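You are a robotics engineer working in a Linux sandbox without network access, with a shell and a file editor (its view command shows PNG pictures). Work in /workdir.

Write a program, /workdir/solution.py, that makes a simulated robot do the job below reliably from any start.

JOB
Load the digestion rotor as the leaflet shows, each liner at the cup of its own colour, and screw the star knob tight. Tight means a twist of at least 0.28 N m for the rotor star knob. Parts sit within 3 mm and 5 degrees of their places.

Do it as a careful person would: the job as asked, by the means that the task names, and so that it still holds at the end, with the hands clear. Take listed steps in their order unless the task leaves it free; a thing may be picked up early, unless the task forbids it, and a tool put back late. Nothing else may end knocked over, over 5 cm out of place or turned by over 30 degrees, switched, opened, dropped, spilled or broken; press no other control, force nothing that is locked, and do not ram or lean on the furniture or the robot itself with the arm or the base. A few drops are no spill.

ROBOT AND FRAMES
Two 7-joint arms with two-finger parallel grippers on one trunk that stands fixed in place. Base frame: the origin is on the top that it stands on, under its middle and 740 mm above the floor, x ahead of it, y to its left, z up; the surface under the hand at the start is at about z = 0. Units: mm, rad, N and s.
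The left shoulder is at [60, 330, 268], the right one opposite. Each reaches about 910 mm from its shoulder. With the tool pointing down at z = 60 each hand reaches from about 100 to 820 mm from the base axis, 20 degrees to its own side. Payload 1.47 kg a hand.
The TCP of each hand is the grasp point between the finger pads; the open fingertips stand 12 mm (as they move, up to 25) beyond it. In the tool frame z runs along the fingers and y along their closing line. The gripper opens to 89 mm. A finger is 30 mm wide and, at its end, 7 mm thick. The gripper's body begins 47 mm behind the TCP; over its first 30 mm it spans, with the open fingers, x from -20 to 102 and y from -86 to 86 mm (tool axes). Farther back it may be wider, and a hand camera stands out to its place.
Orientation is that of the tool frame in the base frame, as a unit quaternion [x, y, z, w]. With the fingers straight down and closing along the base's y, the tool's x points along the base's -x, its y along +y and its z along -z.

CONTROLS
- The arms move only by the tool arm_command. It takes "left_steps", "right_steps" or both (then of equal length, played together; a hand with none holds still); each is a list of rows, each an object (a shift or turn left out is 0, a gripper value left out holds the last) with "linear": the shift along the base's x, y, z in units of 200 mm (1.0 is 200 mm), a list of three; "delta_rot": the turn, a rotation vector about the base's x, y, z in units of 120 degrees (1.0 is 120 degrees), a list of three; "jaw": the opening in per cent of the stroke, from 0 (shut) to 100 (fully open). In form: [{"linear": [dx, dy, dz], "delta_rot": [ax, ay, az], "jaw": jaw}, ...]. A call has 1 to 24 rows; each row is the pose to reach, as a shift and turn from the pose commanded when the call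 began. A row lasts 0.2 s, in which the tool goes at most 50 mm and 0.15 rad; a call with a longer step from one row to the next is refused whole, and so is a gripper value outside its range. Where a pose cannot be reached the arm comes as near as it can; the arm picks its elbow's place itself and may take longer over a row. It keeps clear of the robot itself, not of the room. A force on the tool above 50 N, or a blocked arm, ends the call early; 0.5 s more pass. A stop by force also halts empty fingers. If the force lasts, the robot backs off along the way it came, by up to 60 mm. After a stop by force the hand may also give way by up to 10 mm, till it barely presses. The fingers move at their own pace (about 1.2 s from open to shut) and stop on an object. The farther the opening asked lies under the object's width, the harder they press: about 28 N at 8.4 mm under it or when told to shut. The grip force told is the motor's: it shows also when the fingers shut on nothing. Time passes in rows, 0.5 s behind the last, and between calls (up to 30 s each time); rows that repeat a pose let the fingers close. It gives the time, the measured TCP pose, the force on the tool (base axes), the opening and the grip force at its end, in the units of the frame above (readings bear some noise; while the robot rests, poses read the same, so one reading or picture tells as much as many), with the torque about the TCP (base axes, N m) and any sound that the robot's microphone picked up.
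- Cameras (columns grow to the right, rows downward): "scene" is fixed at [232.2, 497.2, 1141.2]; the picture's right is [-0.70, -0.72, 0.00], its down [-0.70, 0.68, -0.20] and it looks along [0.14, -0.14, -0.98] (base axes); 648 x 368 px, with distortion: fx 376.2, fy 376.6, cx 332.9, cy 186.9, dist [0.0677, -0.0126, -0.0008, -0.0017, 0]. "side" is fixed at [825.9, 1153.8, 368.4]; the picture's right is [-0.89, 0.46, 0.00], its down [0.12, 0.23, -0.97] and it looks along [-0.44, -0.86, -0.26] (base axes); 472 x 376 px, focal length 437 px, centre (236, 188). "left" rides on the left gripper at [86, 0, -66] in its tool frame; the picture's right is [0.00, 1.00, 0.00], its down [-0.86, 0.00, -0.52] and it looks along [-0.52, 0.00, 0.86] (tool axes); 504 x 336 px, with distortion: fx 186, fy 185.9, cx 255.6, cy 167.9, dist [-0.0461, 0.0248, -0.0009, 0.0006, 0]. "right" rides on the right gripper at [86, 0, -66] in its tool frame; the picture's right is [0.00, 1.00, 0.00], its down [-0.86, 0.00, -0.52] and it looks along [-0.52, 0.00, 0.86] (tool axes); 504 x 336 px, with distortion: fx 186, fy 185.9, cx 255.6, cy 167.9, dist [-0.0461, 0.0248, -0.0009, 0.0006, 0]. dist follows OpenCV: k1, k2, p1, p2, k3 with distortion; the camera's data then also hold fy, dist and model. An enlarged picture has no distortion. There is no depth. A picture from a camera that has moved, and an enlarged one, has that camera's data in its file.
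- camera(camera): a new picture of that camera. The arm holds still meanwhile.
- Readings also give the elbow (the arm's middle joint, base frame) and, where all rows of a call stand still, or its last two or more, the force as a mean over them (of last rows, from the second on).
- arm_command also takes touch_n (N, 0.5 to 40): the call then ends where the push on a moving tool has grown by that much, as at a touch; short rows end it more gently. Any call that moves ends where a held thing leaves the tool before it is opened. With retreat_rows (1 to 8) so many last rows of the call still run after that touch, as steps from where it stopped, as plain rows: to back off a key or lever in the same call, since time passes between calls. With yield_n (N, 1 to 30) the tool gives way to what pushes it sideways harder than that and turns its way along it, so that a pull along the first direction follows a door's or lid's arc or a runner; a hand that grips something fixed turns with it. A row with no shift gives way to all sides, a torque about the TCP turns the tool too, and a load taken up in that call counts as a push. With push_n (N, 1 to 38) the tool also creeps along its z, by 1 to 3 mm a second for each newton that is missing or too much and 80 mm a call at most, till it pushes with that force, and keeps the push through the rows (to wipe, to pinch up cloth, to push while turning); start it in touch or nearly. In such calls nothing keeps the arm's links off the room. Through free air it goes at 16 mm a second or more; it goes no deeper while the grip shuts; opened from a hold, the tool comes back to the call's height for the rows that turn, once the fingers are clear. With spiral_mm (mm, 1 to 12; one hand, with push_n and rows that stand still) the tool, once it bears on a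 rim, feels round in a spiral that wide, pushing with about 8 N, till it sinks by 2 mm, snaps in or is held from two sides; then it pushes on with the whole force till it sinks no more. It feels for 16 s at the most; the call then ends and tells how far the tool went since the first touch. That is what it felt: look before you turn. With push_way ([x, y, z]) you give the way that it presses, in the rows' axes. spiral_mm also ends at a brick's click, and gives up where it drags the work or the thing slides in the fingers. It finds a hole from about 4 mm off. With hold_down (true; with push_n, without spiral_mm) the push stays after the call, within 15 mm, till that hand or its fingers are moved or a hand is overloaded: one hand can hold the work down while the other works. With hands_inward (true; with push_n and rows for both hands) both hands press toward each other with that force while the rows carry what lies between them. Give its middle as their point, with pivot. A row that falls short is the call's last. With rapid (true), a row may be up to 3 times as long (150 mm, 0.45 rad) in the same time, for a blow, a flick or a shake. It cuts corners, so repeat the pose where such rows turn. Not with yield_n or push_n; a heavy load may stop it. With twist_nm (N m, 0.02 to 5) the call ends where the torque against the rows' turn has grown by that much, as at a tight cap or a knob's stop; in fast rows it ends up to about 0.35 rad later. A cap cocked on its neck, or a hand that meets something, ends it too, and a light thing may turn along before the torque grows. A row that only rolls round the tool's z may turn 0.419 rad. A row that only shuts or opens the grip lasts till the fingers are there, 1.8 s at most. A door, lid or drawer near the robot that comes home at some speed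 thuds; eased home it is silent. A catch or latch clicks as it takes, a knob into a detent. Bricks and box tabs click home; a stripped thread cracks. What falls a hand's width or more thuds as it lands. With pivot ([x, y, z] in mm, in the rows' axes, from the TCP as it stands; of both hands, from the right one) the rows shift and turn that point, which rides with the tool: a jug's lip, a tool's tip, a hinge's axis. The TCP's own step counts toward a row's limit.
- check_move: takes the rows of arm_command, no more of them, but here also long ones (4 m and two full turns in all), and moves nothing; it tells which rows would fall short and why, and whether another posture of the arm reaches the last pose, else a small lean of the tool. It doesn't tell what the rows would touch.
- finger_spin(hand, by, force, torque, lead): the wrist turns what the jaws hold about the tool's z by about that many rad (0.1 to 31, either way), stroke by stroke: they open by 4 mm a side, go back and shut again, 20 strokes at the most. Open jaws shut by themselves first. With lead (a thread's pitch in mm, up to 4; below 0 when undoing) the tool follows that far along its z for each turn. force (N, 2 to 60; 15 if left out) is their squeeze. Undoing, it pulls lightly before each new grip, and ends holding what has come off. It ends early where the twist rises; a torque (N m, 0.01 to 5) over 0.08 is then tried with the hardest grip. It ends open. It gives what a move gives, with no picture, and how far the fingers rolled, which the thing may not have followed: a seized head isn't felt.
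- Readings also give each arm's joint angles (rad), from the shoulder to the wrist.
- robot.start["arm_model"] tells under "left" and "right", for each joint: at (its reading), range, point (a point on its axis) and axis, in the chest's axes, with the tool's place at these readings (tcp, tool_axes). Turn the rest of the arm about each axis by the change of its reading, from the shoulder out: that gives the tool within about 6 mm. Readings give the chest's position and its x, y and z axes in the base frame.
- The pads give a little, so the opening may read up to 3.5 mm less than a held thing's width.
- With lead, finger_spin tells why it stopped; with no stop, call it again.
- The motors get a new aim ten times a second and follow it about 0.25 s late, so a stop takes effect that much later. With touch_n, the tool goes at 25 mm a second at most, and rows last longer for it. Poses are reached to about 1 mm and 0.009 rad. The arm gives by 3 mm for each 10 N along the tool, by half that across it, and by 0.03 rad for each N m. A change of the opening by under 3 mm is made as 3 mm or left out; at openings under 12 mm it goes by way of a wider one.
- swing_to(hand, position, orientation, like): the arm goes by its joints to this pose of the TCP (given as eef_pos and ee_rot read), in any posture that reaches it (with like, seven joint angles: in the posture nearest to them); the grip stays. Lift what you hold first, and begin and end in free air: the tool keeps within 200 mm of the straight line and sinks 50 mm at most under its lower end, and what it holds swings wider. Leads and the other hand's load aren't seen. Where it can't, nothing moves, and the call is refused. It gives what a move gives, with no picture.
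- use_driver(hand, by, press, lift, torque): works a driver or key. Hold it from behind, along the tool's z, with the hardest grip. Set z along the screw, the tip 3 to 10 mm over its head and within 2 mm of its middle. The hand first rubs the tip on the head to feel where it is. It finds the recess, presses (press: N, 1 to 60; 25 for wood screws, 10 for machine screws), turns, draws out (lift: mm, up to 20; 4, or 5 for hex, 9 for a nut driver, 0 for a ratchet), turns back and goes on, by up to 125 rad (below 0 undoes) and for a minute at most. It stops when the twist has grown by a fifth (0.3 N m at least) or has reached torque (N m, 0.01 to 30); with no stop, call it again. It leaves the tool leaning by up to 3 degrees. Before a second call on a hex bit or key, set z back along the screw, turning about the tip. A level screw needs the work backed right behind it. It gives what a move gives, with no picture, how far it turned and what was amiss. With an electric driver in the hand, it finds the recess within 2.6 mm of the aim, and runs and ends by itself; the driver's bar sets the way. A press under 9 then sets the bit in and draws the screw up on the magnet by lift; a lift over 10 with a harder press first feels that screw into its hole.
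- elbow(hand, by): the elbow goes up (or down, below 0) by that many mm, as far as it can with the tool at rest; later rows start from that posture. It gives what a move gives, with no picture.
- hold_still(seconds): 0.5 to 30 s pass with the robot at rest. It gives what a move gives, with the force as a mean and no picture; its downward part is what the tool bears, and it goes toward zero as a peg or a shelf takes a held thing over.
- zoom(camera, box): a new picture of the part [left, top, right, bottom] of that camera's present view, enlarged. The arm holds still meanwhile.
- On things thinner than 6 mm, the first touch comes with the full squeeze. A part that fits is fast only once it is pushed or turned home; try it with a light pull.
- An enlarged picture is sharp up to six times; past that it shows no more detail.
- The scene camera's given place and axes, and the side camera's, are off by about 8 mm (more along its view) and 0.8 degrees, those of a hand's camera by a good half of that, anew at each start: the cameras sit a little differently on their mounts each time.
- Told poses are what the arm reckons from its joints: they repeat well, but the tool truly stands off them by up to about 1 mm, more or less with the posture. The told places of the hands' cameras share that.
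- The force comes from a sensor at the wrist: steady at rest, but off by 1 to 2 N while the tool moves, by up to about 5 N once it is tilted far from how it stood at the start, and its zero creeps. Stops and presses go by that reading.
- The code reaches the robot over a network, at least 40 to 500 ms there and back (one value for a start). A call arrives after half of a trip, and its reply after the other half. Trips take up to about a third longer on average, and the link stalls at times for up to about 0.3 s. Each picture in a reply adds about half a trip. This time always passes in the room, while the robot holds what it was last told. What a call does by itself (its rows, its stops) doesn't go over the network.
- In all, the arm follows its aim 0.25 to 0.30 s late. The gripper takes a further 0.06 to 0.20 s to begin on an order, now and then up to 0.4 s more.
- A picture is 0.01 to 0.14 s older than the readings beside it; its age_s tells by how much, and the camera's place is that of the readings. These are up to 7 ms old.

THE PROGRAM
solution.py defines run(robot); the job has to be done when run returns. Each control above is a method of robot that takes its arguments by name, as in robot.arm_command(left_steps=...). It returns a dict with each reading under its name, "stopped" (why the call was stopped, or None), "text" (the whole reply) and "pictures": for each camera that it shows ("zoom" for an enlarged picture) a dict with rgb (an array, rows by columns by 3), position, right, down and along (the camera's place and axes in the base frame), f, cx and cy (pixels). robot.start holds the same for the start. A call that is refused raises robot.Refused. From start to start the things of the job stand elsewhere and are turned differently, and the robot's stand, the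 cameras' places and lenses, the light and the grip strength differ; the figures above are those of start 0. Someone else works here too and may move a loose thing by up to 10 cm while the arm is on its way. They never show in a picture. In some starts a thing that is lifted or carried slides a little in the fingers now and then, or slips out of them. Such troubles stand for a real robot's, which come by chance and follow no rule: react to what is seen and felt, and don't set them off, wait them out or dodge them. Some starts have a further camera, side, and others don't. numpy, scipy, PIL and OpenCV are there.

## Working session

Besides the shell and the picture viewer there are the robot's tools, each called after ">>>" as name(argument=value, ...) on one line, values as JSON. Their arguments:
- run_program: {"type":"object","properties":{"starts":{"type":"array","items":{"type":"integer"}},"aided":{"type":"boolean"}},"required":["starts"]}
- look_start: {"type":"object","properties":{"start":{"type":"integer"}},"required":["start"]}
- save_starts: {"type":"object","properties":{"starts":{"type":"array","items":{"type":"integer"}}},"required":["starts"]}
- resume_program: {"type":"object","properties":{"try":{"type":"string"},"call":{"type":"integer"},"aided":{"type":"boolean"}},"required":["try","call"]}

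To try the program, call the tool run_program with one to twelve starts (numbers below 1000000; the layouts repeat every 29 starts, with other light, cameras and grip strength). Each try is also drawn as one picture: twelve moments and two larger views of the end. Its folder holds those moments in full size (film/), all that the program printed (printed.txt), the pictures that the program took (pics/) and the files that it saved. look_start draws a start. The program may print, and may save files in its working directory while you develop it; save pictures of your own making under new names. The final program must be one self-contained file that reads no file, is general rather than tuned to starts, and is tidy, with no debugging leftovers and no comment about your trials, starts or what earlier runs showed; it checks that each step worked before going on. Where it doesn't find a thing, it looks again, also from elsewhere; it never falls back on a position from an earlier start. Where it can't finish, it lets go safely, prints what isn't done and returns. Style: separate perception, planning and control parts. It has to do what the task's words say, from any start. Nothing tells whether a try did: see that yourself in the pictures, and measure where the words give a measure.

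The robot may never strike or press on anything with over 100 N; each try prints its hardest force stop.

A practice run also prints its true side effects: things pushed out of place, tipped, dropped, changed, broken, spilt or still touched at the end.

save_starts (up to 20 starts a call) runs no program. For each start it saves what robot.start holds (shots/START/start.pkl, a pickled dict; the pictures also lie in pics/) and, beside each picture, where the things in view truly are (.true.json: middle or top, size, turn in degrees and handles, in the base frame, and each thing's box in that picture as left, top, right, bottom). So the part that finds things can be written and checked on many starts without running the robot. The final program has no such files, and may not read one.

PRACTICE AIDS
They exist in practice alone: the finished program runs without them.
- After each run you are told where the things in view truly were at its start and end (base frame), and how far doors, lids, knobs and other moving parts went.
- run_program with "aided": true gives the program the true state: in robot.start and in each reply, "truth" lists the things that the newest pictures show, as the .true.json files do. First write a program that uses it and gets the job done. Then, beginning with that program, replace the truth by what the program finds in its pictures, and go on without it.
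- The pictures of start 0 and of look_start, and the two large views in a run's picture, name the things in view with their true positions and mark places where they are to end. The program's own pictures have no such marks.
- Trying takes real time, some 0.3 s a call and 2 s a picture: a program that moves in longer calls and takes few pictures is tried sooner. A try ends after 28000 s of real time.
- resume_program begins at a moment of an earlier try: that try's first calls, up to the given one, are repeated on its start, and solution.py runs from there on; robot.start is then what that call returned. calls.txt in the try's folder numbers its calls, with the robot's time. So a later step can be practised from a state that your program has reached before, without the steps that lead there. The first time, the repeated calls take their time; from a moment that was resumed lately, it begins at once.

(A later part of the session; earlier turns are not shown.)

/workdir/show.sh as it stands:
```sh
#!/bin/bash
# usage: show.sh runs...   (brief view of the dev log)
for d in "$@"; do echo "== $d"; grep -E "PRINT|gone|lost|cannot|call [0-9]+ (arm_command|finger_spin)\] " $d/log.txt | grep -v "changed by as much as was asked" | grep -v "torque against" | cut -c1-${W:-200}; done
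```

```bash
cd /workdir && ./show.sh runs/011_start*; for n in 1 2; do grep -A32 "put knob" runs/011_start$n/log.txt | grep -v "pic \|call " | cut -c1-170; done; grep -h "tight\|stroke" runs/011_start1/log.txt | tail -14; grep -B1 -A3 "measure knob" runs/011_start*/log.txt | cut -c1-170;  grep -h calibration runs/011_start*/log.txt
```

```text
== runs/011_start1
335     [call 335 arm_command] stopped in row 11 (left hand): the torque grew by the amount asked; the commanded pose is now the measured one 
352 PRINT knob: the knob is not where it was
411 PRINT Not done: no part was found for the knob
== runs/011_start2
327     [call 327 arm_command] stopped in row 12 (left hand): the torque grew by the amount asked; the commanded pose is now the measured one 
343 PRINT knob tightened to 0.45 N m
== runs/011_start3
323     [call 323 arm_command] stopped in row 12 (left hand): the torque grew by the amount asked; the commanded pose is now the measured one 
338 PRINT knob tightened to 0.45 N m
== runs/011_start4
332     [call 332 arm_command] stopped in row 13 (left hand): the torque grew by the amount asked; the commanded pose is now the measured one 
347 PRINT knob tightened to 0.46 N m
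287 put knob 8.73 [ -0.46 307.52 183.41   2.08   0.     0.    -0.  ]
290 held 0.77 shift [-0.4   1.31 -2.26] turn [ 0.15  0.85 -1.18] gap 42.20
290 measure rotor 0.84 shift [ 0.38 -0.02  0.53] top [ 0.38 -0.02  0.53] tilt 0.00
292 held 0.79 shift [ 0.21 -0.3   0.31] turn [-0.22  0.08 -0.14] gap 42.20
292 measure rotor 0.85 shift [-0.14 -0.01  0.19] top [-0.14 -0.01  0.19] tilt 0.00
292   off [ 0.39  0.38 49.83] 0.14 [ 0.13 -0.58  0.27  2.52  0.17  1.21  1.94]
294   knob on 7.93 0 -7 42.20
295   started 6.93 [-5.7 -3.3  3.6] [0.03 0.11 0.03]
300   stroke 4.40 5.88 [0.8  0.1  0.15] 42.20 [3.6 1.5 1.9] [0.01 0.12 0.04]
305   stroke 4.40 4.83 [ 0.5 -0.5 -0.2] 42.20 [ 0.4  0.4 -0.2] [0.01 0.11 0.01]
310   stroke 4.40 3.78 [1.3  0.1  0.65] 42.20 [ 4.3  0.3 -0.3] [0.09 0.13 0.03]
315   stroke 4.40 2.73 [0.7 0.  0. ] 42.20 [ 0.8  0.  -0.2] [0.01 0.13 0.02]
320   stroke 4.40 1.68 [ 0.7  -0.2   0.25] 42.20 [4.6 0.6 1.5] [0.03 0.18 0.02]
325   stroke 4.39 0.63 [ 0.8 -0.1 -0.3] 42.20 [3.  2.8 0.1] [-0.24 -0.11  0.04]
330   stroke 4.41 -0.43 [ 0.2  -0.2   0.85] 42.20 [ 2.9 -0.2  1.7] [0.31 0.25 0.  ]
335   stroke 2.54 -1.03 [ 0.7  -0.3   0.26] 42.20 [1.5 0.  0.4] [0.04 0.06 0.03]
340   tight 0.10 -0.29 42.20
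341   tight 0.11 -0.32 42.20
342   tight 0.20 -0.36 42.20
343   tight 0.18 -0.39 42.20
344   tight 0.21 -0.43 42.20
345   tight 0.30 -0.46 42.20
346   tight 0.36 -0.50 42.20
347   tight 0.38 -0.53 42.20
348   tight 0.26 -0.57 42.20
349   tight 0.50 -0.60 42.20
279 put knob 9.23 [ -0.44 308.97 184.32   2.13   0.    -0.     0.  ]
282 held 0.73 shift [-2.05  1.99 -0.64] turn [ 0.4  -0.01  0.45] gap 41.60
282 measure rotor 0.87 shift [ 0.07 -0.22  0.29] top [ 0.07 -0.22  0.29] tilt 0.00
284 held 0.69 shift [ 0.65 -0.33  0.23] turn [-0.51 -0.1  -0.18] gap 41.60
284 measure rotor 0.86 shift [-0.19 -0.16  0.16] top [-0.19 -0.16  0.16] tilt 0.00
284   off [ 0.14  0.5  49.72] 0.16 [ 0.13 -0.59  0.26  2.53  0.15  1.19  1.97]
286   knob on 8.43 0 -7 41.60
287   started 7.43 [-2.8 -5.8  4.2] [-0.11  0.15  0.07]
292   stroke 4.40 6.38 [0.6  0.3  0.05] 41.90 [1.8 3.2 0.1] [0.   0.02 0.07]
297   stroke 4.40 5.33 [0.6 0.3 0.4] 41.60 [-0.6 -0.1  0.2] [-0.01 -0.06  0.01]
302   stroke 4.40 4.28 [1.1  0.4  0.25] 41.60 [3.6 1.9 0.2] [-0.01 -0.02  0.07]
307   stroke 4.40 3.23 [0.4 0.1 0.1] 41.90 [2.3 2.5 0.5] [0.01 0.   0.06]
312   stroke 4.40 2.18 [ 1.    0.1  -0.35] 41.60 [4.  0.3 0.5] [ 0.04 -0.06  0.05]
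317   stroke 4.39 1.13 [ 0.5 -0.1  0.3] 41.90 [0.2 5.2 4.3] [-0.41 -0.13  0.06]
322   stroke 4.40 0.08 [0.9  0.3  0.05] 41.90 [-3.3  0.3  2.9] [-0.33 -0.21  0.07]
327   stroke 2.52 -0.52 [-0.1   1.    0.55] 41.90 [-0.1  0.6  0.1] [-0.07 -0.03  0.  ]
332   tight 0.09 -0.24 41.90
333   tight 0.12 -0.28 41.90
334   tight 0.15 -0.31 41.90
335   tight 0.21 -0.35 41.90
336   tight 0.19 -0.38 41.90
337   tight 0.19 -0.41 41.90
338   tight 0.26 -0.45 41.90
339   tight 0.33 -0.48 41.90
340   tight 0.45 -0.52 41.90
343 measure knob 0.91 shift [-0.94 -1.28  0.  ] top [-0.86 -1.24  0.  ] tilt 0.22
320   stroke 4.40 1.68 [ 0.7  -0.2   0.25] 42.20 [4.6 0.6 1.5] [0.03 0.18 0.02]
325   stroke 4.39 0.63 [ 0.8 -0.1 -0.3] 42.20 [3.  2.8 0.1] [-0.24 -0.11  0.04]
330   stroke 4.41 -0.43 [ 0.2  -0.2   0.85] 42.20 [ 2.9 -0.2  1.7] [0.31 0.25 0.  ]
335   stroke 2.54 -1.03 [ 0.7  -0.3   0.26] 42.20 [1.5 0.  0.4] [0.04 0.06 0.03]
340   tight 0.10 -0.29 42.20
341   tight 0.11 -0.32 42.20
342   tight 0.20 -0.36 42.20
343   tight 0.18 -0.39 42.20
344   tight 0.21 -0.43 42.20
345   tight 0.30 -0.46 42.20
346   tight 0.36 -0.50 42.20
347   tight 0.38 -0.53 42.20
348   tight 0.26 -0.57 42.20
349   tight 0.50 -0.60 42.20
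runs/011_start1/log.txt-349   tight 0.50 -0.60 42.20
runs/011_start1/log.txt:352 measure knob 0.17 shift [ 1.65 -3.61  1.85] top [ 1.68 -3.62  1.85] tilt 0.09
runs/011_start1/log.txt-352    pic 74
runs/011_start1/log.txt-352 PRINT knob: the knob is not where it was
runs/011_start1/log.txt-355 hint knob [65.64  3.05] 0.37 0.23 None True True
--
runs/011_start2/log.txt-340   tight 0.45 -0.52 41.90
runs/011_start2/log.txt:343 measure knob 0.91 shift [-0.94 -1.28  0.  ] top [-0.86 -1.24  0.  ] tilt 0.22
runs/011_start2/log.txt-343    pic 74
runs/011_start2/log.txt-343   seated knob [ 0.28  0.31 -0.26] 0.22
runs/011_start2/log.txt-343 PRINT knob tightened to 0.45 N m
--
runs/011_start3/log.txt-335   tight 0.45 -0.49 41.90
runs/011_start3/log.txt:338 measure knob 0.88 shift [0.03 0.43 0.37] top [0.03 0.44 0.37] tilt 0.05
runs/011_start3/log.txt-338    pic 70
runs/011_start3/log.txt-338   seated knob [ 0.66 -0.41  0.14] 0.05
runs/011_start3/log.txt-338 PRINT knob tightened to 0.45 N m
--
runs/011_start4/log.txt-344   tight 0.46 -0.40 41.50
runs/011_start4/log.txt:347 measure knob 0.93 shift [-0.33  0.93 -0.27] top [-0.26  0.92 -0.27] tilt 0.20
runs/011_start4/log.txt-347    pic 70
runs/011_start4/log.txt-347   seated knob [-0.05 -0.04 -0.35] 0.20
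runs/011_start4/log.txt-347 PRINT knob tightened to 0.46 N m
 13 calibration [ 2.61  3.03 -0.63] [ 5.92  1.92 -4.31] 0.22 [0.89 0.93 0.91 0.84]
 13 calibration [1.4  3.32 1.88] [ 0.27 -1.69 -7.29] 0.15 [0.92 0.91 0.93 0.90]
 13 calibration [ 3.73 -0.65 -1.47] [ 2.38 -3.16  0.91] 0.15 [0.89 0.91 0.89 0.88]
 14 calibration [-3.96 -5.92 -3.42] [-0.53  0.92  3.05] 0.15 [0.92 0.94 0.93 0.91]
```

```bash
cd /workdir; ls; ls runs; wc -l src/*.py; cat build.py; cat dev_log.py; cat show.sh
```

```text
build.py
built.py
d0.npy
dev_log.py
devlib.py
explore_lib.py
fitdev.py
kin_test.py
m1.py
m2.py
m3.py
m4.py
main.py
meas.py
pics
plot_layouts.py
runs
sheet.py
shots
show.sh
solution.py
src
start0
t_cal.py
t_cross.py
t_det.py
t_far.py
t_geo.py
t_plan.py
truth.py
view
003_start0
004_start0
005_start0
006_start0
007_start0
008_start0
009_start0
010_start0
011_start1
011_start2
011_start3
011_start4
  155 src/a_head.py
  211 src/b_perception.py
  294 src/c_outline.py
  324 src/e_planning.py
  150 src/g_control.py
  495 src/i_job.py
 1629 total
import glob,sys
def source(extra=()):
    return ''.join(open(f).read() for f in sorted(glob.glob('/workdir/src/*.py')))+''.join('\n\n'+open('/workdir/'+f).read() for f in extra)
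def load():
    import types
    open('/workdir/built.py','w').write(source())
    import importlib; sys.path.insert(0,'/workdir'); return importlib.import_module('built')
if __name__=='__main__':
    open('/workdir/solution.py','w').write(source(sys.argv[1:]).rstrip('\n')+'\n')
np.set_printoptions(precision=2, suppress=True, linewidth=200)
_N = [0]
_LOG = []
def _fmt(a):
    if isinstance(a, (float, np.floating)): return "%.2f" % a
    if isinstance(a, (list, tuple)): return "[" + " ".join(map(_fmt, a)) + "]"
    return str(a)
def log(*args):
    with open("log.txt", "a") as f: f.write(" ".join(map(_fmt, args)) + "\n")
def debug_picture(pic, ts, others, name):
    im = cv2.resize(np.ascontiguousarray(pic.rgb[..., ::-1]), None, fx=1.5, fy=1.5)
    for t in ts:
        P, _ = outline(pic, t, others)
        for u in (pic.project(t.pose.place(P)) + .5) * 1.5 - .5:
            cv2.circle(im, (int(u[0] * 8), int(u[1] * 8)), 5, (255, 0, 255), -1, cv2.LINE_AA, 3)
    _N[0] += 1
    cv2.imwrite("d%03d_%s.jpg" % (_N[0], name), im)
    log("   pic", _N[0])
_run = run
def run(robot):
    import pickle, time, builtins
    count = [0]
    class Spy:
        Refused = robot.Refused
        start = robot.start
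        def __getattr__(self, name):
            def call(**k):
                count[0] += 1
                r = getattr(robot, name)(**k)
                if r.get("stopped") or name in ("finger_spin", "elbow"): log("    [call %d %s] %s" % (count[0], name, r.get("stopped")), r["text"][:300].replace("\n", " | ") if name == "finger_spin" else "")
                return r
            return call
    global log, print
    _log = log
    def log(*a): _log("%3d" % count[0], *a)
    def print(*a): builtins.print(*a); log("PRINT", *a)
    t0 = time.time(); c0 = time.process_time()
    try: _run(Spy())
    finally: builtins.print("real %.0f s, cpu %.0f s, calls %d" % (time.time() - t0, time.process_time() - c0, count[0]))
#!/bin/bash
# usage: show.sh runs...   (brief view of the dev log)
for d in "$@"; do echo "== $d"; grep -E "PRINT|gone|lost|cannot|call [0-9]+ (arm_command|finger_spin)\] " $d/log.txt | grep -v "changed by as much as was asked" | grep -v "torque against" | cut -c1-${W:-200}; done
```

```bash
cd /workdir; cat src/a_head.py; cat src/b_perception.py
```

```text
"""Load the digestion rotor: sleeves, liners, lids, clamping cross, then the star knob.

The file has five parts: the things and their sizes, perception, planning, control, and the job.
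Lengths are in mm, angles in rad, forces in N; places are in the robot's base frame.
"""
import itertools
from contextlib import suppress
from copy import copy
from dataclasses import dataclass, replace
from functools import lru_cache

import cv2
import numpy as np
from scipy.optimize import linear_sum_assignment, minimize
from scipy.spatial.transform import Rotation

# ======================================================================================
# The things and their sizes
# ======================================================================================

UP = np.array([0.0, 0.0, 1.0])
HUES = {"red": 2.0, "yellow": 46.0, "green": 140.0, "blue": 220.0}

PLATE_RADIUS, PLATE_TOP = 90.3, 12.0
CUP_CIRCLE, CUP_OUTER, CUP_INNER, CUP_TOP = 56.15, 26.6, 22.2, 35.9
POST_RADIUS, POST_TOP = 14.0, 121.5
SPINDLE_RADIUS, SPINDLE_TIP, SPINDLE_TOP = 5.0, 4.1, 167.2
LEAFLET_WIDTH, LEAFLET_LENGTH, LEAFLET_LEAN = 420.0, 300.0, np.radians(30)
WALL_BEHIND_LEAFLET = 200.0


def turn(angle):
    """The rotation matrix of a turn about the vertical."""
    c, s = np.cos(angle), np.sin(angle)
    return np.array([[c, -s, 0.0], [s, c, 0.0], [0.0, 0.0, 1.0]])


def spin(vector):
    """The rotation matrix of a rotation vector."""
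    return Rotation.from_rotvec(vector).as_matrix()


def unit(vector):
    return vector / np.linalg.norm(vector, axis=-1, keepdims=True)


def turn_between(a, b):
    """The smallest rotation that takes one unit vector to another."""
    axis = np.cross(a, b)
    if np.linalg.norm(axis) < 1e-9:
        axis = np.cross(a, np.roll(a, 1) + 0.1) * 1e-9
    return spin(unit(axis) * np.arctan2(np.linalg.norm(axis), np.dot(a, b)))


def heading(vector):
    return np.arctan2(vector[..., 1], vector[..., 0])


def toward(angle):
    """Level unit vectors with these headings."""
    return np.stack([np.cos(angle), np.sin(angle), np.zeros_like(angle)], axis=-1)


def wrap(angle, period=2 * np.pi):
    return (angle + period / 2) % period - period / 2


def level_distance(a, b):
    return np.linalg.norm((np.asarray(a) - b)[..., :2], axis=-1)


@dataclass(frozen=True, eq=False)
class Pose:
    """A place and an orientation. A thing's own origin is the middle of its underside."""
    p: np.ndarray
    R: np.ndarray

    @staticmethod
    def standing(x, y, z=0.0, yaw=0.0):
        return Pose(np.array([x, y, z], float), turn(yaw))

    def __matmul__(self, other):
        return Pose(self.p + self.R @ other.p, self.R @ other.R)

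    def inverse(self):
        return Pose(-self.R.T @ self.p, self.R.T)

    def place(self, points):
        return np.asarray(points) @ self.R.T + self.p

    def shifted(self, shift):
        return Pose(self.p + shift, self.R)

    def raised(self, height):
        return self.shifted(height * UP)

    @property
    def yaw(self):
        return heading(self.R[:, 0])

    @property
    def tilt(self):
        return np.arccos(np.clip(self.R[2, 2], -1, 1))


@dataclass(frozen=True, eq=False)
class Kind:
    """What all things of one kind share."""
    name: str
    solids: tuple        # upright cylinders: x, y, radius, bottom, top
    period: float = 0.0  # the turn after which it looks the same; 0 for a round thing

    @property
    def height(self):
        return max(solid[4] for solid in self.solids)

    @property
    def radius(self):
        return max(np.hypot(solid[0], solid[1]) + solid[2] for solid in self.solids)


def fourfold(distance, radius, bottom, top):
    return tuple((x, y, radius, bottom, top) for x, y, _ in distance * toward(np.arange(4) * np.pi / 2))


SLEEVE = Kind("sleeve", ((0, 0, 20.0, 0, 84.0),))
LINER = Kind("liner", ((0, 0, 16.0, 0, 104.0),))
LID = Kind("lid", ((0, 0, 12.5, 0, 8.0), (0, 0, 18.0, 8.0, 13.0), (0, 0, 9.0, 13.0, 28.0)))
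CROSS = Kind("cross", ((0, 0, 24.0, 0, 30.0),) + fourfold(CUP_CIRCLE, 19.0, 0, 10.0) + fourfold(31.0, 11.0, 0, 10.0),
             period=np.pi / 2)
KNOB = Kind("knob", ((0, 0, 10.0, 0, 7.0), (0, 0, 22.0, 7.0, 21.0)), period=2 * np.pi / 5)
ROTOR = Kind("rotor", ((0, 0, PLATE_RADIUS, 0, PLATE_TOP), (0, 0, POST_RADIUS, 0, POST_TOP),
                       (0, 0, SPINDLE_RADIUS, 0, SPINDLE_TOP)) + fourfold(CUP_CIRCLE, CUP_OUTER, 0, CUP_TOP),
             period=np.pi / 2)
KIT = {SLEEVE: 4, LINER: 4, LID: 4, CROSS: 1, KNOB: 1}


@dataclass(eq=False)
class Thing:
    kind: Kind
    pose: Pose
    colour: str = None
    score: float = 0.0

    @property
    def top(self):
        return self.pose.place(self.kind.height * UP)

    @property
    def ball(self):
        """The middle and radius of a ball round the thing."""
        bottom = min(solid[3] for solid in self.kind.solids)
        half = (self.kind.height - bottom) / 2
        return self.pose.place((bottom + half) * UP), np.hypot(half, self.kind.radius)


# ======================================================================================
# Perception
# ======================================================================================

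class Picture:
    """A picture with its camera. `mount` is that camera's correction (turn, shift), shared by its pictures."""

    def __init__(self, shot, mount=None):
        self.rgb = shot["rgb"]
        self.size = np.array(self.rgb.shape[1::-1])
        self.mount = np.zeros(6) if mount is None else mount
        u, _, v = np.linalg.svd(np.column_stack([shot["right"], shot["down"], shot["along"]]))
        self.told = Pose(np.asarray(shot["position"], float), u @ v)
        self.focal = np.array([shot["f"], shot.get("fy", shot["f"])])
        self.centre = np.array([shot["cx"], shot["cy"]]) - 0.5
        self.dist = shot.get("dist")
        self._maps = {}

    @property
    def pose(self):
        return self.told @ Pose(self.mount[3:], spin(self.mount[:3]))

    def project(self, points):
        """Pixel places of points; what lies behind or far beside the camera lands outside the picture."""
        pose = self.pose
        local = (points - pose.p) @ pose.R
        ray = local[..., :2] / np.maximum(local[..., 2:], 1e-3)
        if self.dist is not None:
            k1, k2, p1, p2, k3 = self.dist
            x, y = ray[..., 0], ray[..., 1]
            r2 = np.minimum(x * x + y * y, 3.0)
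            gain = 1 + r2 * (k1 + r2 * (k2 + r2 * k3))
            ray = np.stack([x * gain + 2 * p1 * x * y + p2 * (r2 + 2 * x * x),
                            y * gain + 2 * p2 * x * y + p1 * (r2 + 2 * y * y)], axis=-1)
        return np.clip(ray * self.focal + self.centre, -3e4, 3e4)

    def inside(self, pixels, border=1.0):
        return np.all((pixels >= border) & (pixels <= self.size - 1 - border), axis=-1)

    def scale(self, point):
        """Pixels per mm at a point."""
        pose = self.pose
        return self.focal[0] / max((point - pose.p) @ pose.R[:, 2], 1.0)

    def smooth(self, sigma):
        """The picture, blurred by about sigma pixels, on a logarithmic scale."""
        key = "smooth", round(np.log2(max(sigma, 0.7)) * 2)
        if key not in self._maps:
            blurred = cv2.GaussianBlur(self.rgb.astype(np.float32), (0, 0), 2 ** (key[1] / 2))
            self._maps[key] = np.log(blurred + 20)
        return self._maps[key]

    def edge_directions(self, sigma):
        """Per pixel, cosine and sine of twice the edge normal's angle, fading where there is only grain."""
        key = "edges", round(np.log2(max(sigma, 0.7)) * 2)
        if key not in self._maps:
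            image = self.smooth(sigma)
            gx, gy = cv2.Scharr(image, -1, 1, 0) / 32, cv2.Scharr(image, -1, 0, 1) / 32
            xx, yy, xy = (gx * gx).sum(2), (gy * gy).sum(2), (gx * gy).sum(2)
            grain = max(6 * np.quantile((xx + yy)[::4, ::4], 0.35), (0.02 / 2 ** (key[1] / 2)) ** 2)
            self._maps[key] = np.dstack([xx - yy, 2 * xy]) / (xx + yy + grain)[..., None]
        return self._maps[key]

    def colour(self, points):
        """The median colour at these points, or None if most of them are out of view."""
        pixels = self.project(points)
        seen = self.inside(pixels)
        return np.median(sample(self.rgb, pixels[seen]), axis=0) if seen.mean() >= 0.5 else None


def sample(image, pixels):
    """Interpolated values of an image at pixel places of any shape; 0 outside."""
    flat = pixels.reshape(-1, 2).astype(np.float32)
    padded = np.concatenate([flat, np.zeros((-len(flat) % 512, 2), np.float32)]).reshape(-1, 512, 2)
    values = cv2.remap(image, padded, None, cv2.INTER_LINEAR)
    return values.reshape(-1, *image.shape[2:])[:len(flat)].reshape(pixels.shape[:-1] + image.shape[2:])


def hue_and_saturation(rgb):
    hsv = cv2.cvtColor(np.asarray(rgb, np.float32).reshape(1, -1, 3) / 255, cv2.COLOR_RGB2HSV)
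    hsv = hsv.reshape(np.shape(rgb))
    return hsv[..., 0], hsv[..., 1]


def hue_gaps(hue):
    """How far a hue lies from each of the four marking colours, in degrees."""
    return np.abs(wrap(np.asarray(hue)[..., None] - np.array(list(HUES.values())), 360.0))


# ---- The leaflet and the rotor, from afar ---------------------------------------------

LEAFLET_STEP = 12.0
LEAFLET_PRINT = (  # the dark patches of its face: across, up, half width, half height, darkness
    (-150, 172, 43, 24, 1.0), (-150, 205, 8, 25, 0.7), (-52, 170, 42, 22, 0.4), (-52, 205, 33, 26, 0.8),
    (50, 170, 40, 22, 0.4), (50, 205, 30, 26, 0.35), (152, 170, 37, 22, 0.4), (152, 205, 28, 26, 0.25),
    (-152, 42, 37, 30, 0.4), (-152, 88, 30, 14, 0.9), (-52, 22, 52, 16, 0.45), (-52, 76, 19, 15, 1.2),
    (52, 48, 46, 28, 1.0), (52, 85, 36, 34, 1.0), (152, 68, 45, 45, 1.1), (-70, 288, 135, 11, 0.5),
    (-17, 128, 12, 10, 1.0))


def leaflet_pattern():
    """Sample places across and up the leaflet's face, and how light it is at each."""
    across = np.arange(-LEAFLET_WIDTH / 2, LEAFLET_WIDTH / 2 - 1, LEAFLET_STEP) + LEAFLET_STEP / 2
    up = np.arange(0, LEAFLET_LENGTH - 1, LEAFLET_STEP) + LEAFLET_STEP / 2
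    light = np.zeros((len(up), len(across)))
    for u, v, half_u, half_v, darkness in LEAFLET_PRINT:
        reach = np.hypot((across[None] - u) / (half_u + 3), (up[:, None] - v) / (half_v + 3))
        light = np.minimum(light, -darkness * np.clip((1.15 - reach) / 0.4, 0, 1))
    return across, up, light


def leaflet_face(pose, across, up):
    """Points on the face of a leaflet whose x runs along its foot and whose y points to the wall."""
    slope = np.array([0.0, np.sin(LEAFLET_LEAN), np.cos(LEAFLET_LEAN)])
    return pose.place(up[:, None, None] * slope + across[None, :, None] * np.array([1.0, 0.0, 0.0]))


def leaflet_likeness(pictures, points, patterns, windows):
    """Evidence for each pattern (a column, with its window) in each set of face points (a row)."""
    total = 0.0
    for picture in pictures:
        pixels = picture.project(points)
        seen = picture.inside(pixels).astype(np.float32)
        sigma = 4 * picture.focal[0] / max(picture.pose.p[2] - 100, 200)
        light = sample(picture.smooth(sigma)[..., 1].copy(), pixels) * seen
        count = np.maximum(seen @ windows, 1.0)
        light_sum, pattern_sum = light @ windows, seen @ patterns
        joint = light @ patterns - light_sum * pattern_sum / count
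        light_spread = light ** 2 @ windows - light_sum ** 2 / count + count * 0.01
        pattern_spread = seen @ patterns ** 2 - pattern_sum ** 2 / count + 1.0
        total = total + np.maximum(joint, 0) ** 2 / (light_spread * pattern_spread) * count / windows.sum(0)
    return total


def refine_leaflet(pictures, guess):
    across, up, light = leaflet_pattern()
    pattern = light.reshape(-1, 1)

    def moved(x):
        return Pose(guess.p + [x[0], x[1], 0], turn(x[2] / 200) @ guess.R)

    def cost(x):
        points = leaflet_face(moved(x), across, up).reshape(1, -1, 3)
        return -leaflet_likeness(pictures, points, pattern, np.ones_like(pattern)).item()

    best = minimize(cost, np.zeros(3), method="Nelder-Mead",
                    options={"initial_simplex": np.vstack([np.zeros(3), 8 * np.eye(3)]), "xatol": 0.5, "fatol": 1e-3})
    return moved(best.x), -best.fun


def find_leaflet(pictures):
    """The pose of the leaflet's foot and the evidence for it, searched all over the table."""
    across, up, light = leaflet_pattern()
    strip = np.arange(-900, 901, LEAFLET_STEP)
    shifts = len(strip) - len(across) + 1
    patterns, windows = np.zeros((2, len(up), len(strip), shifts), np.float32)
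    for i in range(shifts):
        patterns[:, i:i + len(across), i], windows[:, i:i + len(across), i] = light, 1
    patterns, windows = patterns.reshape(-1, shifts), windows.reshape(-1, shifts)
    distances = np.arange(100, 850, 18.0)
    found = []
    for yaw in np.radians(np.arange(-180, 1, 6.0)):
        feet = [Pose(distance * turn(yaw)[:, 1], turn(yaw)) for distance in distances]
        points = np.array([leaflet_face(foot, strip, up).reshape(-1, 3) for foot in feet], np.float32)
        evidence = leaflet_likeness(pictures, points, patterns, windows)
        i, j = np.unravel_index(evidence.argmax(), evidence.shape)
        found.append((evidence[i, j], feet[i].shifted((strip[j] - across[0]) * feet[i].R[:, 0])))
    found.sort(key=lambda item: -item[0])
    return max((refine_leaflet(pictures, pose) for _, pose in found[:4]), key=lambda item: item[1])


def table_grid(centre, reach, step, height):
    axis = np.arange(-reach, reach + step / 2, step)
    x, y = np.meshgrid(centre[0] + axis, centre[1] + axis)
    return np.dstack([x, y, np.full_like(x, height)])


def ring_kernel(step, *rings):
    """A filter that adds up the weighted means over rings, each given as (inner, outer, weight)."""
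    half = int(max(ring[1] for ring in rings) / step) + 1
    radius = np.hypot(*np.mgrid[-half:half + 1, -half:half + 1]) * step
    kernel = np.zeros_like(radius)
    for inner, outer, weight in rings:
        cover = np.clip(np.minimum(radius - inner if inner else step, outer - radius) / step + 0.5, 0, 1)
        kernel += weight * cover / cover.sum()
    return kernel.astype(np.float32)


def find_rotor(picture, centre, reach):
    """The rotor, by its four coloured cups: its pose, their colours in turn, and a score up to 1."""
    step = 3.0 if reach > 150 else 1.5
    grid = table_grid(centre, reach + PLATE_RADIUS, step, CUP_TOP - 4)
    hue, saturation = hue_and_saturation(sample(picture.rgb, picture.project(grid)))
    members = np.clip((saturation[..., None] - 0.22) / 0.2, 0, 1) * np.clip(2 - hue_gaps(hue) / [12, 10, 30, 20], 0, 1)
    kernel = ring_kernel(step, (CUP_INNER - 1, CUP_OUTER, 1.0), (0, 9, -0.5), (36, 42, -1.0))
    rings = cv2.filter2D(members.astype(np.float32), -1, kernel)
    any_ring = np.maximum(rings.max(2), 0)
    best = (-1.0,)
    for yaw in np.radians(np.arange(0, 90, step)):
        offsets = np.rint(CUP_CIRCLE / step * toward(yaw + np.arange(4) * np.pi / 2)[:, :2]).astype(int)
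        total = sum(np.roll(any_ring, (-dy, -dx), (0, 1)) for dx, dy in offsets)
        row, column = np.unravel_index(total.argmax(), total.shape)
        if total[row, column] > best[0]:
            best = total[row, column], yaw, row, column, offsets
    _, yaw, row, column, offsets = best
    match = rings[(row + offsets[:, 1]) % len(rings), (column + offsets[:, 0]) % len(rings)]
    cups, colours = linear_sum_assignment(-match)
    pose = Pose.standing(*grid[row, column, :2], yaw=yaw)
    return pose, [list(HUES)[i] for i in colours], match[cups, colours].mean()
```

```bash
cd /workdir; cat src/c_outline.py
```

```text
# ---- Outlines, and their fit to a picture ---------------------------------------------

def arc(radius, z, count, centre=(0.0, 0.0), middle=0.0, span=2 * np.pi):
    """Points and tangents along a level arc."""
    angles = middle + ((np.arange(count) + 0.5) / count - 0.5) * span
    return radius * toward(angles) + [centre[0], centre[1], z], toward(angles + np.pi / 2)


def flanks(radius, bottom, top, count, eye):
    """Points and tangents along the two silhouette lines of an upright cylinder."""
    aside = np.arccos(min(radius / max(np.hypot(eye[0], eye[1]), 1e-6), 1.0))
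    feet = radius * toward(heading(eye) + np.array([aside, -aside]))
    points = (feet[:, None] + np.linspace(bottom, top, count)[:, None] * UP).reshape(-1, 3)
    return points, np.tile(UP, (len(points), 1))


def lobes(radius, depth, z, count):
    """Points and tangents round a five-lobed outline."""
    angles = np.arange(count) * 2 * np.pi / count
    radii = (radius + depth * np.cos(5 * angles))[:, None]
    tangents = radii * toward(angles + np.pi / 2) - 5 * depth * np.sin(5 * angles)[:, None] * toward(angles)
    return radii * toward(angles) + z * UP, tangents / np.linalg.norm(tangents, axis=1, keepdims=True)


def edges_of(kind, eye):
    """The edges of a thing in its own frame, for a camera at `eye`."""
    near = heading(eye)
    quarters = np.arange(4) * np.pi / 2
    if kind is SLEEVE:
        return [arc(20.0, 84, 48), arc(17.5, 84, 48), flanks(20.0, 6, 78, 12, eye), arc(20.0, 0, 14, middle=near, span=2.2)]
    if kind is LINER:
        return [arc(16.0, 104, 44), arc(13.6, 104, 44), flanks(16.0, 10, 98, 12, eye),
                arc(16.0, 100.4, 10, middle=near, span=2.2), arc(16.0, 85.4, 10, middle=near, span=2.2),
                arc(15.6, 0, 10, middle=near, span=2.2)]
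    if kind is LID:
        return [arc(17.6, 13, 48), arc(18.0, 8.5, 16, middle=near, span=2.4), arc(9.0, 13, 16, middle=near, span=2.6),
                arc(7.5, 28, 24), flanks(9.0, 14, 26, 6, eye)]
    if kind is CROSS:
        rings = [(angle, CUP_CIRCLE * toward(angle)) for angle in quarters]
        return ([arc(24.0, 30, 48), arc(5.4, 30, 24)] + [arc(9.7, 10, 16, centre) for _, centre in rings]
                + [arc(19.0, 10, 20, centre, angle, 4.6) for angle, centre in rings])
    if kind is KNOB:
        return [lobes(20.2, 1.7, 21.3, 80), lobes(4.9, 0.4, 21.3, 25)]
    cups = [(centre, heading(eye - centre)) for centre in CUP_CIRCLE * toward(quarters)]
    return ([arc(PLATE_RADIUS, PLATE_TOP, 60), arc(SPINDLE_TIP, SPINDLE_TOP, 24)]
            + [arc(CUP_OUTER, CUP_TOP, 24, centre, facing + np.pi, 3.5) for centre, facing in cups]
            + [arc(CUP_INNER, CUP_TOP, 24, centre, facing, 3.5) for centre, facing in cups])


def hidden(points, eye, things, shrink=0.8):
    """Which points lie behind one of the things, seen from `eye`."""
    blocked = np.zeros(len(points), bool)
    for thing in things:
        back = thing.pose.inverse()
        start = back.place(points)
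        ray = back.place(eye) - start
        rise = np.where(np.abs(ray[:, 2]) < 1e-6, 1e-6, ray[:, 2])
        for x, y, radius, bottom, top in thing.kind.solids:
            ends = (np.array([[bottom + shrink], [top - shrink]]) - start[:, 2]) / rise
            first, last = np.maximum(ends.min(0), 0), np.minimum(ends.max(0), 1)
            offset = start[:, :2] - [x, y]
            nearest = np.clip(-(offset * ray[:, :2]).sum(1) / ((ray[:, :2] ** 2).sum(1) + 1e-9), first, last)
            blocked |= (first < last) & (np.linalg.norm(offset + nearest[:, None] * ray[:, :2], axis=1) < radius - shrink)
    return blocked


def outline(picture, thing, others):
    """The edge points and tangents of a thing that the camera can see, in the thing's frame."""
    eye = picture.pose.p
    points, tangents = map(np.vstack, zip(*edges_of(thing.kind, thing.pose.inverse().place(eye))))
    visible = ~hidden(thing.pose.place(points), eye, [thing, *others])
    return points[visible], tangents[visible]


def edge_normals(picture, pose, points, tangents):
    pixels = picture.project(pose.place(points))
    along = picture.project(pose.place(points + 0.2 * tangents)) - pixels
    along /= np.linalg.norm(along, axis=1, keepdims=True) + 1e-9
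    return pixels, np.column_stack([-along[:, 1], along[:, 0]])


def outline_scores(picture, thing, others, shifts, step):
    """How well the picture's edges follow the thing's outline, up to 1, for each shift of the thing."""
    points, tangents = outline(picture, thing, others)
    if len(points) < 20:
        return np.zeros(len(shifts))
    _, normals = edge_normals(picture, thing.pose, points, tangents)
    doubled = np.column_stack([normals[:, 0] ** 2 - normals[:, 1] ** 2, 2 * normals[:, 0] * normals[:, 1]])
    field_ = picture.edge_directions(0.5 * step * picture.scale(thing.pose.place(points.mean(0))))
    found = sample(field_, picture.project(thing.pose.place(points)[None] + shifts[:, None]))
    return (found * doubled).sum(2).mean(1)


def slide_to_fit(picture, thing, others, reach, step, turns=(np.eye(3),), axes=np.eye(3)[:2]):
    """The best place of a thing among shifts along two axes and turns about its top."""
    steps = np.arange(-round(reach / step), round(reach / step) + 1) * step
    shifts = np.array(list(itertools.product(steps, steps))) @ axes
    top, best = thing.top, replace(thing, score=-1.0)
    for rotation in turns:
        turned = replace(thing, pose=Pose(top + rotation @ (thing.pose.p - top), rotation @ thing.pose.R))
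        scores = outline_scores(picture, turned, others, shifts, step)
        if scores.max() > best.score:
            best = replace(turned, pose=turned.pose.shifted(shifts[scores.argmax()]), score=float(scores.max()))
    return best


def settle(picture, thing, others, reach, any_yaw=False):
    """The place of a standing thing to about half a mm, from a guess within `reach`."""
    yaws = np.arange(0, thing.kind.period, 0.08) if any_yaw else np.linspace(-0.1, 0.1, 5)
    for step in (3.0, 1.5, 0.5)[int(reach < 10):]:
        thing = slide_to_fit(picture, thing, others, reach, step, [turn(yaw) for yaw in (yaws if thing.kind.period else [0])])
        reach, yaws = step, np.linspace(-0.06, 0.06, 7)
    return thing


def settle_at_any_depth(picture, thing, others, reach, depth):
    """Like settle, for a camera whose distance from the thing is in doubt by `depth`."""
    ray = unit(thing.pose.p - picture.pose.p)
    return max((settle(picture, replace(thing, pose=thing.pose.shifted(shift * ray)), others, reach)
                for shift in np.arange(-depth, depth + 1, 3.0)), key=lambda thing: thing.score)


def nearest_edges(picture, thing, others, width):
    """Outline points, each with the strongest edge within `width` mm of it, its normal, and pixels per mm."""
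    points, tangents = outline(picture, thing, others)
    pixels, normals = edge_normals(picture, thing.pose, points, tangents)
    scale = picture.scale(thing.pose.place(thing.kind.height / 2 * UP))
    half = max(round(width * scale), 2) + 1
    across = np.arange(-half, half + 0.1, 0.5)
    profiles = sample(picture.smooth(0.8), pixels[:, None] + across[None, :, None] * normals[:, None])
    slopes = np.linalg.norm(profiles[:, 2:] - profiles[:, :-2], axis=2)
    peak, rows = slopes[:, 1:-1].argmax(1) + 1, np.arange(len(points))
    before, at, after = slopes[rows, peak - 1], slopes[rows, peak], slopes[rows, peak + 1]
    offsets = across[peak + 1] + 0.25 * (before - after) / np.minimum(before - 2 * at + after, -1e-9)
    good = picture.inside(pixels, half + 1) & (at >= before) & (at >= after) & (at > 0.025)
    return points[good], (pixels + offsets[:, None] * normals)[good], normals[good], scale


def robust_solve(residuals, x, slack, softness, rounds):
    """Gauss-Newton steps on residuals in mm with outliers played down; x is drawn to 0 by its slack."""
    for _ in range(rounds):
        r = residuals(x)
        if len(r) < 12:
            break
        jacobian = np.column_stack([(residuals(x + delta) - r) / 1e-4 for delta in 1e-4 * np.eye(len(x))])
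        weights = 3.0 / (1 + (r / softness) ** 2)
        weighted = jacobian.T * weights
        x = x - np.linalg.solve(weighted @ jacobian + np.diag(slack ** -2), weighted @ r + x / slack ** 2)
    return x


ON_TABLE = np.array([1e-4, 1e-4, 0.3, 20.0, 20.0, 1e-3])   # how far a pose may turn and shift, in its own axes
STANDING = np.array([1e-4, 1e-4, 0.3, 20.0, 20.0, 0.5])
LEANING = np.array([0.02, 0.02, 0.3, 20.0, 20.0, 1.0])
HELD = np.array([0.03, 0.03, 0.3, 20.0, 20.0, 20.0])
MOUNT_SLACK = np.array([0.01, 0.01, 0.01, 5.0, 5.0, 10.0])
POSTURE_SLACK = 0.3


def nudged(pose, x):
    return pose @ Pose(x[3:6], spin(x[:3]))


def fit_pose(picture, thing, others, slack):
    """The pose of a thing to a fraction of a pixel, from a guess within a mm."""
    x = np.zeros(6)
    for width in (1.2, 0.8, 0.5, 0.4):
        points, edges, normals, scale = nearest_edges(picture, replace(thing, pose=nudged(thing.pose, x)), others, width)

        def residuals(x):
            return ((picture.project(nudged(thing.pose, x).place(points)) - edges) * normals).sum(1) / scale

        x = robust_solve(residuals, x, slack, max(width / 3, 0.4 / scale), 2)
    thing = replace(thing, pose=nudged(thing.pose, x))
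    return replace(thing, score=float(outline_scores(picture, thing, others, np.zeros((1, 3)), 0.5)[0]))


def fit_mount(sightings, first):
    """Corrects a camera's mount from pictures of one standing thing, each with the thing as it appears in it.

    Returns the thing where it truly stands, and the median misfit of its edges in mm.
    """
    pictures = [picture for picture, _ in sightings]
    mount = pictures[0].mount
    matches = [nearest_edges(picture, thing, [], 0.8) for picture, thing in sightings]
    slack = np.concatenate([ON_TABLE, MOUNT_SLACK, np.full(3 * len(pictures), POSTURE_SLACK)])
    x = np.zeros(len(slack))

    def poses(x):
        mount[:] = x[6:12]
        return [nudged(first.pose, x).shifted(shift) for shift in x[12:].reshape(-1, 3)]

    def residuals(x):
        return np.concatenate([((picture.project(pose.place(points)) - edges) * normals).sum(1) / scale
                               for picture, pose, (points, edges, normals, scale) in zip(pictures, poses(x), matches)])

    for softness in (20.0, 2.0, 0.5):
        x = robust_solve(residuals, x, slack, softness, 2)
    for width in (0.8, 0.5):
        matches = [nearest_edges(picture, replace(first, pose=pose), [], width) for picture, pose in zip(pictures, poses(x))]
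        x = robust_solve(residuals, x, slack, width / 3, 2)
    misfit = float(np.median(np.abs(residuals(x))))
    return replace(first, pose=nudged(first.pose, x)), misfit


def find_held(picture, part, tool, others):
    """A held part, which may have slid and turned between the pads since it was last seen."""
    best = fit_pose(picture, slide_to_fit(picture, part, others, 2.0, 0.5, axes=tool.R.T[[0, 2]]), others, HELD)
    if best.score < 0.8:
        twists = (-0.1, -0.05, 0.0, 0.05, 0.1) if part.kind is CROSS else (0.0,)
        turns = [spin(tilt * tool.R[:, 1]) @ turn(twist) for tilt in np.linspace(-0.32, 0.32, 9) for twist in twists]
        other = slide_to_fit(picture, part, others, 14.0, 1.4, turns, tool.R.T[[0, 2]])
        turns = [spin(tilt * tool.R[:, 1]) for tilt in np.linspace(-0.06, 0.06, 7)]
        other = fit_pose(picture, slide_to_fit(picture, other, others, 2.5, 0.5, turns, tool.R.T[[0, 2]]), others, HELD)
        best = max(best, other, key=lambda thing: thing.score)
    return best


def shown_share(picture, thing, others):
    """The share of a thing's outline that is in the picture and behind none of the others."""
    points = outline(picture, thing, others)[0]
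    return picture.inside(picture.project(thing.pose.place(points))).sum() / max(len(outline(picture, thing, [])[0]), 1)


# ---- Finding the loose parts ----------------------------------------------------------

DARK_MIDDLES = {  # each part shows a dark disc in a lighter ring: height, disc radius, ring radii, least contrast
    SLEEVE: (84, 15, 17.5, 21, 0.15), LINER: (104, 11, 13.5, 16.5, 0.1), LID: (19, 7, 12.5, 17, 0.2),
    KNOB: (18, 16, 26, 32, 0.25), CROSS: (8, 36, 78, 92, 0.1)}


def band_colour(picture, liner, others):
    """The colour of a liner's band, or None where the picture doesn't show it."""
    eye = picture.pose.p
    near = heading(liner.pose.inverse().place(eye))
    points = liner.pose.place(np.vstack([arc(16.0, z, 7, middle=near, span=1.2)[0] for z in (90, 93, 96)]))
    points = points[~hidden(points, eye, [liner, *others])]
    rgb = picture.colour(points) if len(points) > 10 else None
    if rgb is None:
        return None
    hue, saturation = hue_and_saturation(rgb)
    gaps = hue_gaps(hue)
    return list(HUES)[gaps.argmin()] if saturation > 0.38 and gaps.min() < 25 else None


def coloured_like(picture, thing):
    """Whether a thing's surfaces have the colours of its kind."""
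    def shade(radius, z):
        rgb = picture.colour(thing.pose.place(arc(radius, z, 24)[0]))
        return (np.nan,) * 3 if rgb is None else (*hue_and_saturation(rgb), rgb.mean() + 5)

    if thing.kind is SLEEVE:
        hue, saturation, _ = shade(18.7, 84)
        return 12 < hue < 48 and saturation > 0.3
    if thing.kind is LINER:
        _, saturation, light = shade(14.8, 104)
        return saturation < 0.33 and light > 1.1 * shade(10.5, 104)[2] and light > 0.85 * shade(24, 104)[2]
    if thing.kind is LID:
        _, saturation, light = shade(15.0, 13)
        return saturation < 0.33 and light > 1.5 * shade(4.0, 28)[2] and light > 0.8 * shade(26, 0)[2]
    if thing.kind is KNOB:
        _, saturation, light = shade(12.0, 21)
        return saturation < 0.35 and 1.35 * light < shade(33, 10)[2]
    hue, saturation, light = shade(15.0, 30)
    return 170 < hue < 250 and saturation > 0.1 and 1.15 * light < shade(85, 0)[2]


def find_parts(picture, kinds, centre, reach, others, could_stand):
    """Parts of these kinds that stand on the table round `centre`, best first."""
    step, found = 2.5, []
    light = picture.smooth(0.6 * picture.scale(np.array([centre[0], centre[1], 50.0]))).mean(2)
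    for kind in kinds:
        height, disc, inner, outer, least = DARK_MIDDLES[kind]
        grid = table_grid(centre, reach + outer, step, height)
        pixels = picture.project(grid)
        contrast = cv2.filter2D(sample(light, np.clip(pixels, 0, picture.size - 1)), -1,
                                ring_kernel(step, (0, disc, -1.0), (inner, outer, 1.0)))
        peaks = (contrast == cv2.dilate(contrast, np.ones((9, 9)))) & (contrast > least) & picture.inside(pixels, 4)
        spots, strengths = grid[peaks], contrast[peaks]
        plausible = could_stand(spots * [1, 1, 0]) & ~hidden(spots, picture.pose.p, others)
        plausible &= level_distance(spots, centre) <= reach
        for spot in spots[plausible][np.argsort(-strengths[plausible])][:25]:
            part = Thing(kind, Pose.standing(spot[0], spot[1]))
            part = settle(picture, part, others, {CROSS: 21.0, KNOB: 7.5}.get(kind, 4.5), any_yaw=True)
            if part.score > 0.2 and coloured_like(picture, part):
                found.append(part)
    found.sort(key=lambda part: -part.score)
    eye, distinct = picture.pose.p, []
    for part in found:
        if not hidden(part.pose.place([part.kind.height * 0.9 * UP]), eye, distinct, -3.0)[0]:
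            distinct.append(replace(part, colour=band_colour(picture, part, others) if part.kind is LINER else None))
    return distinct
```

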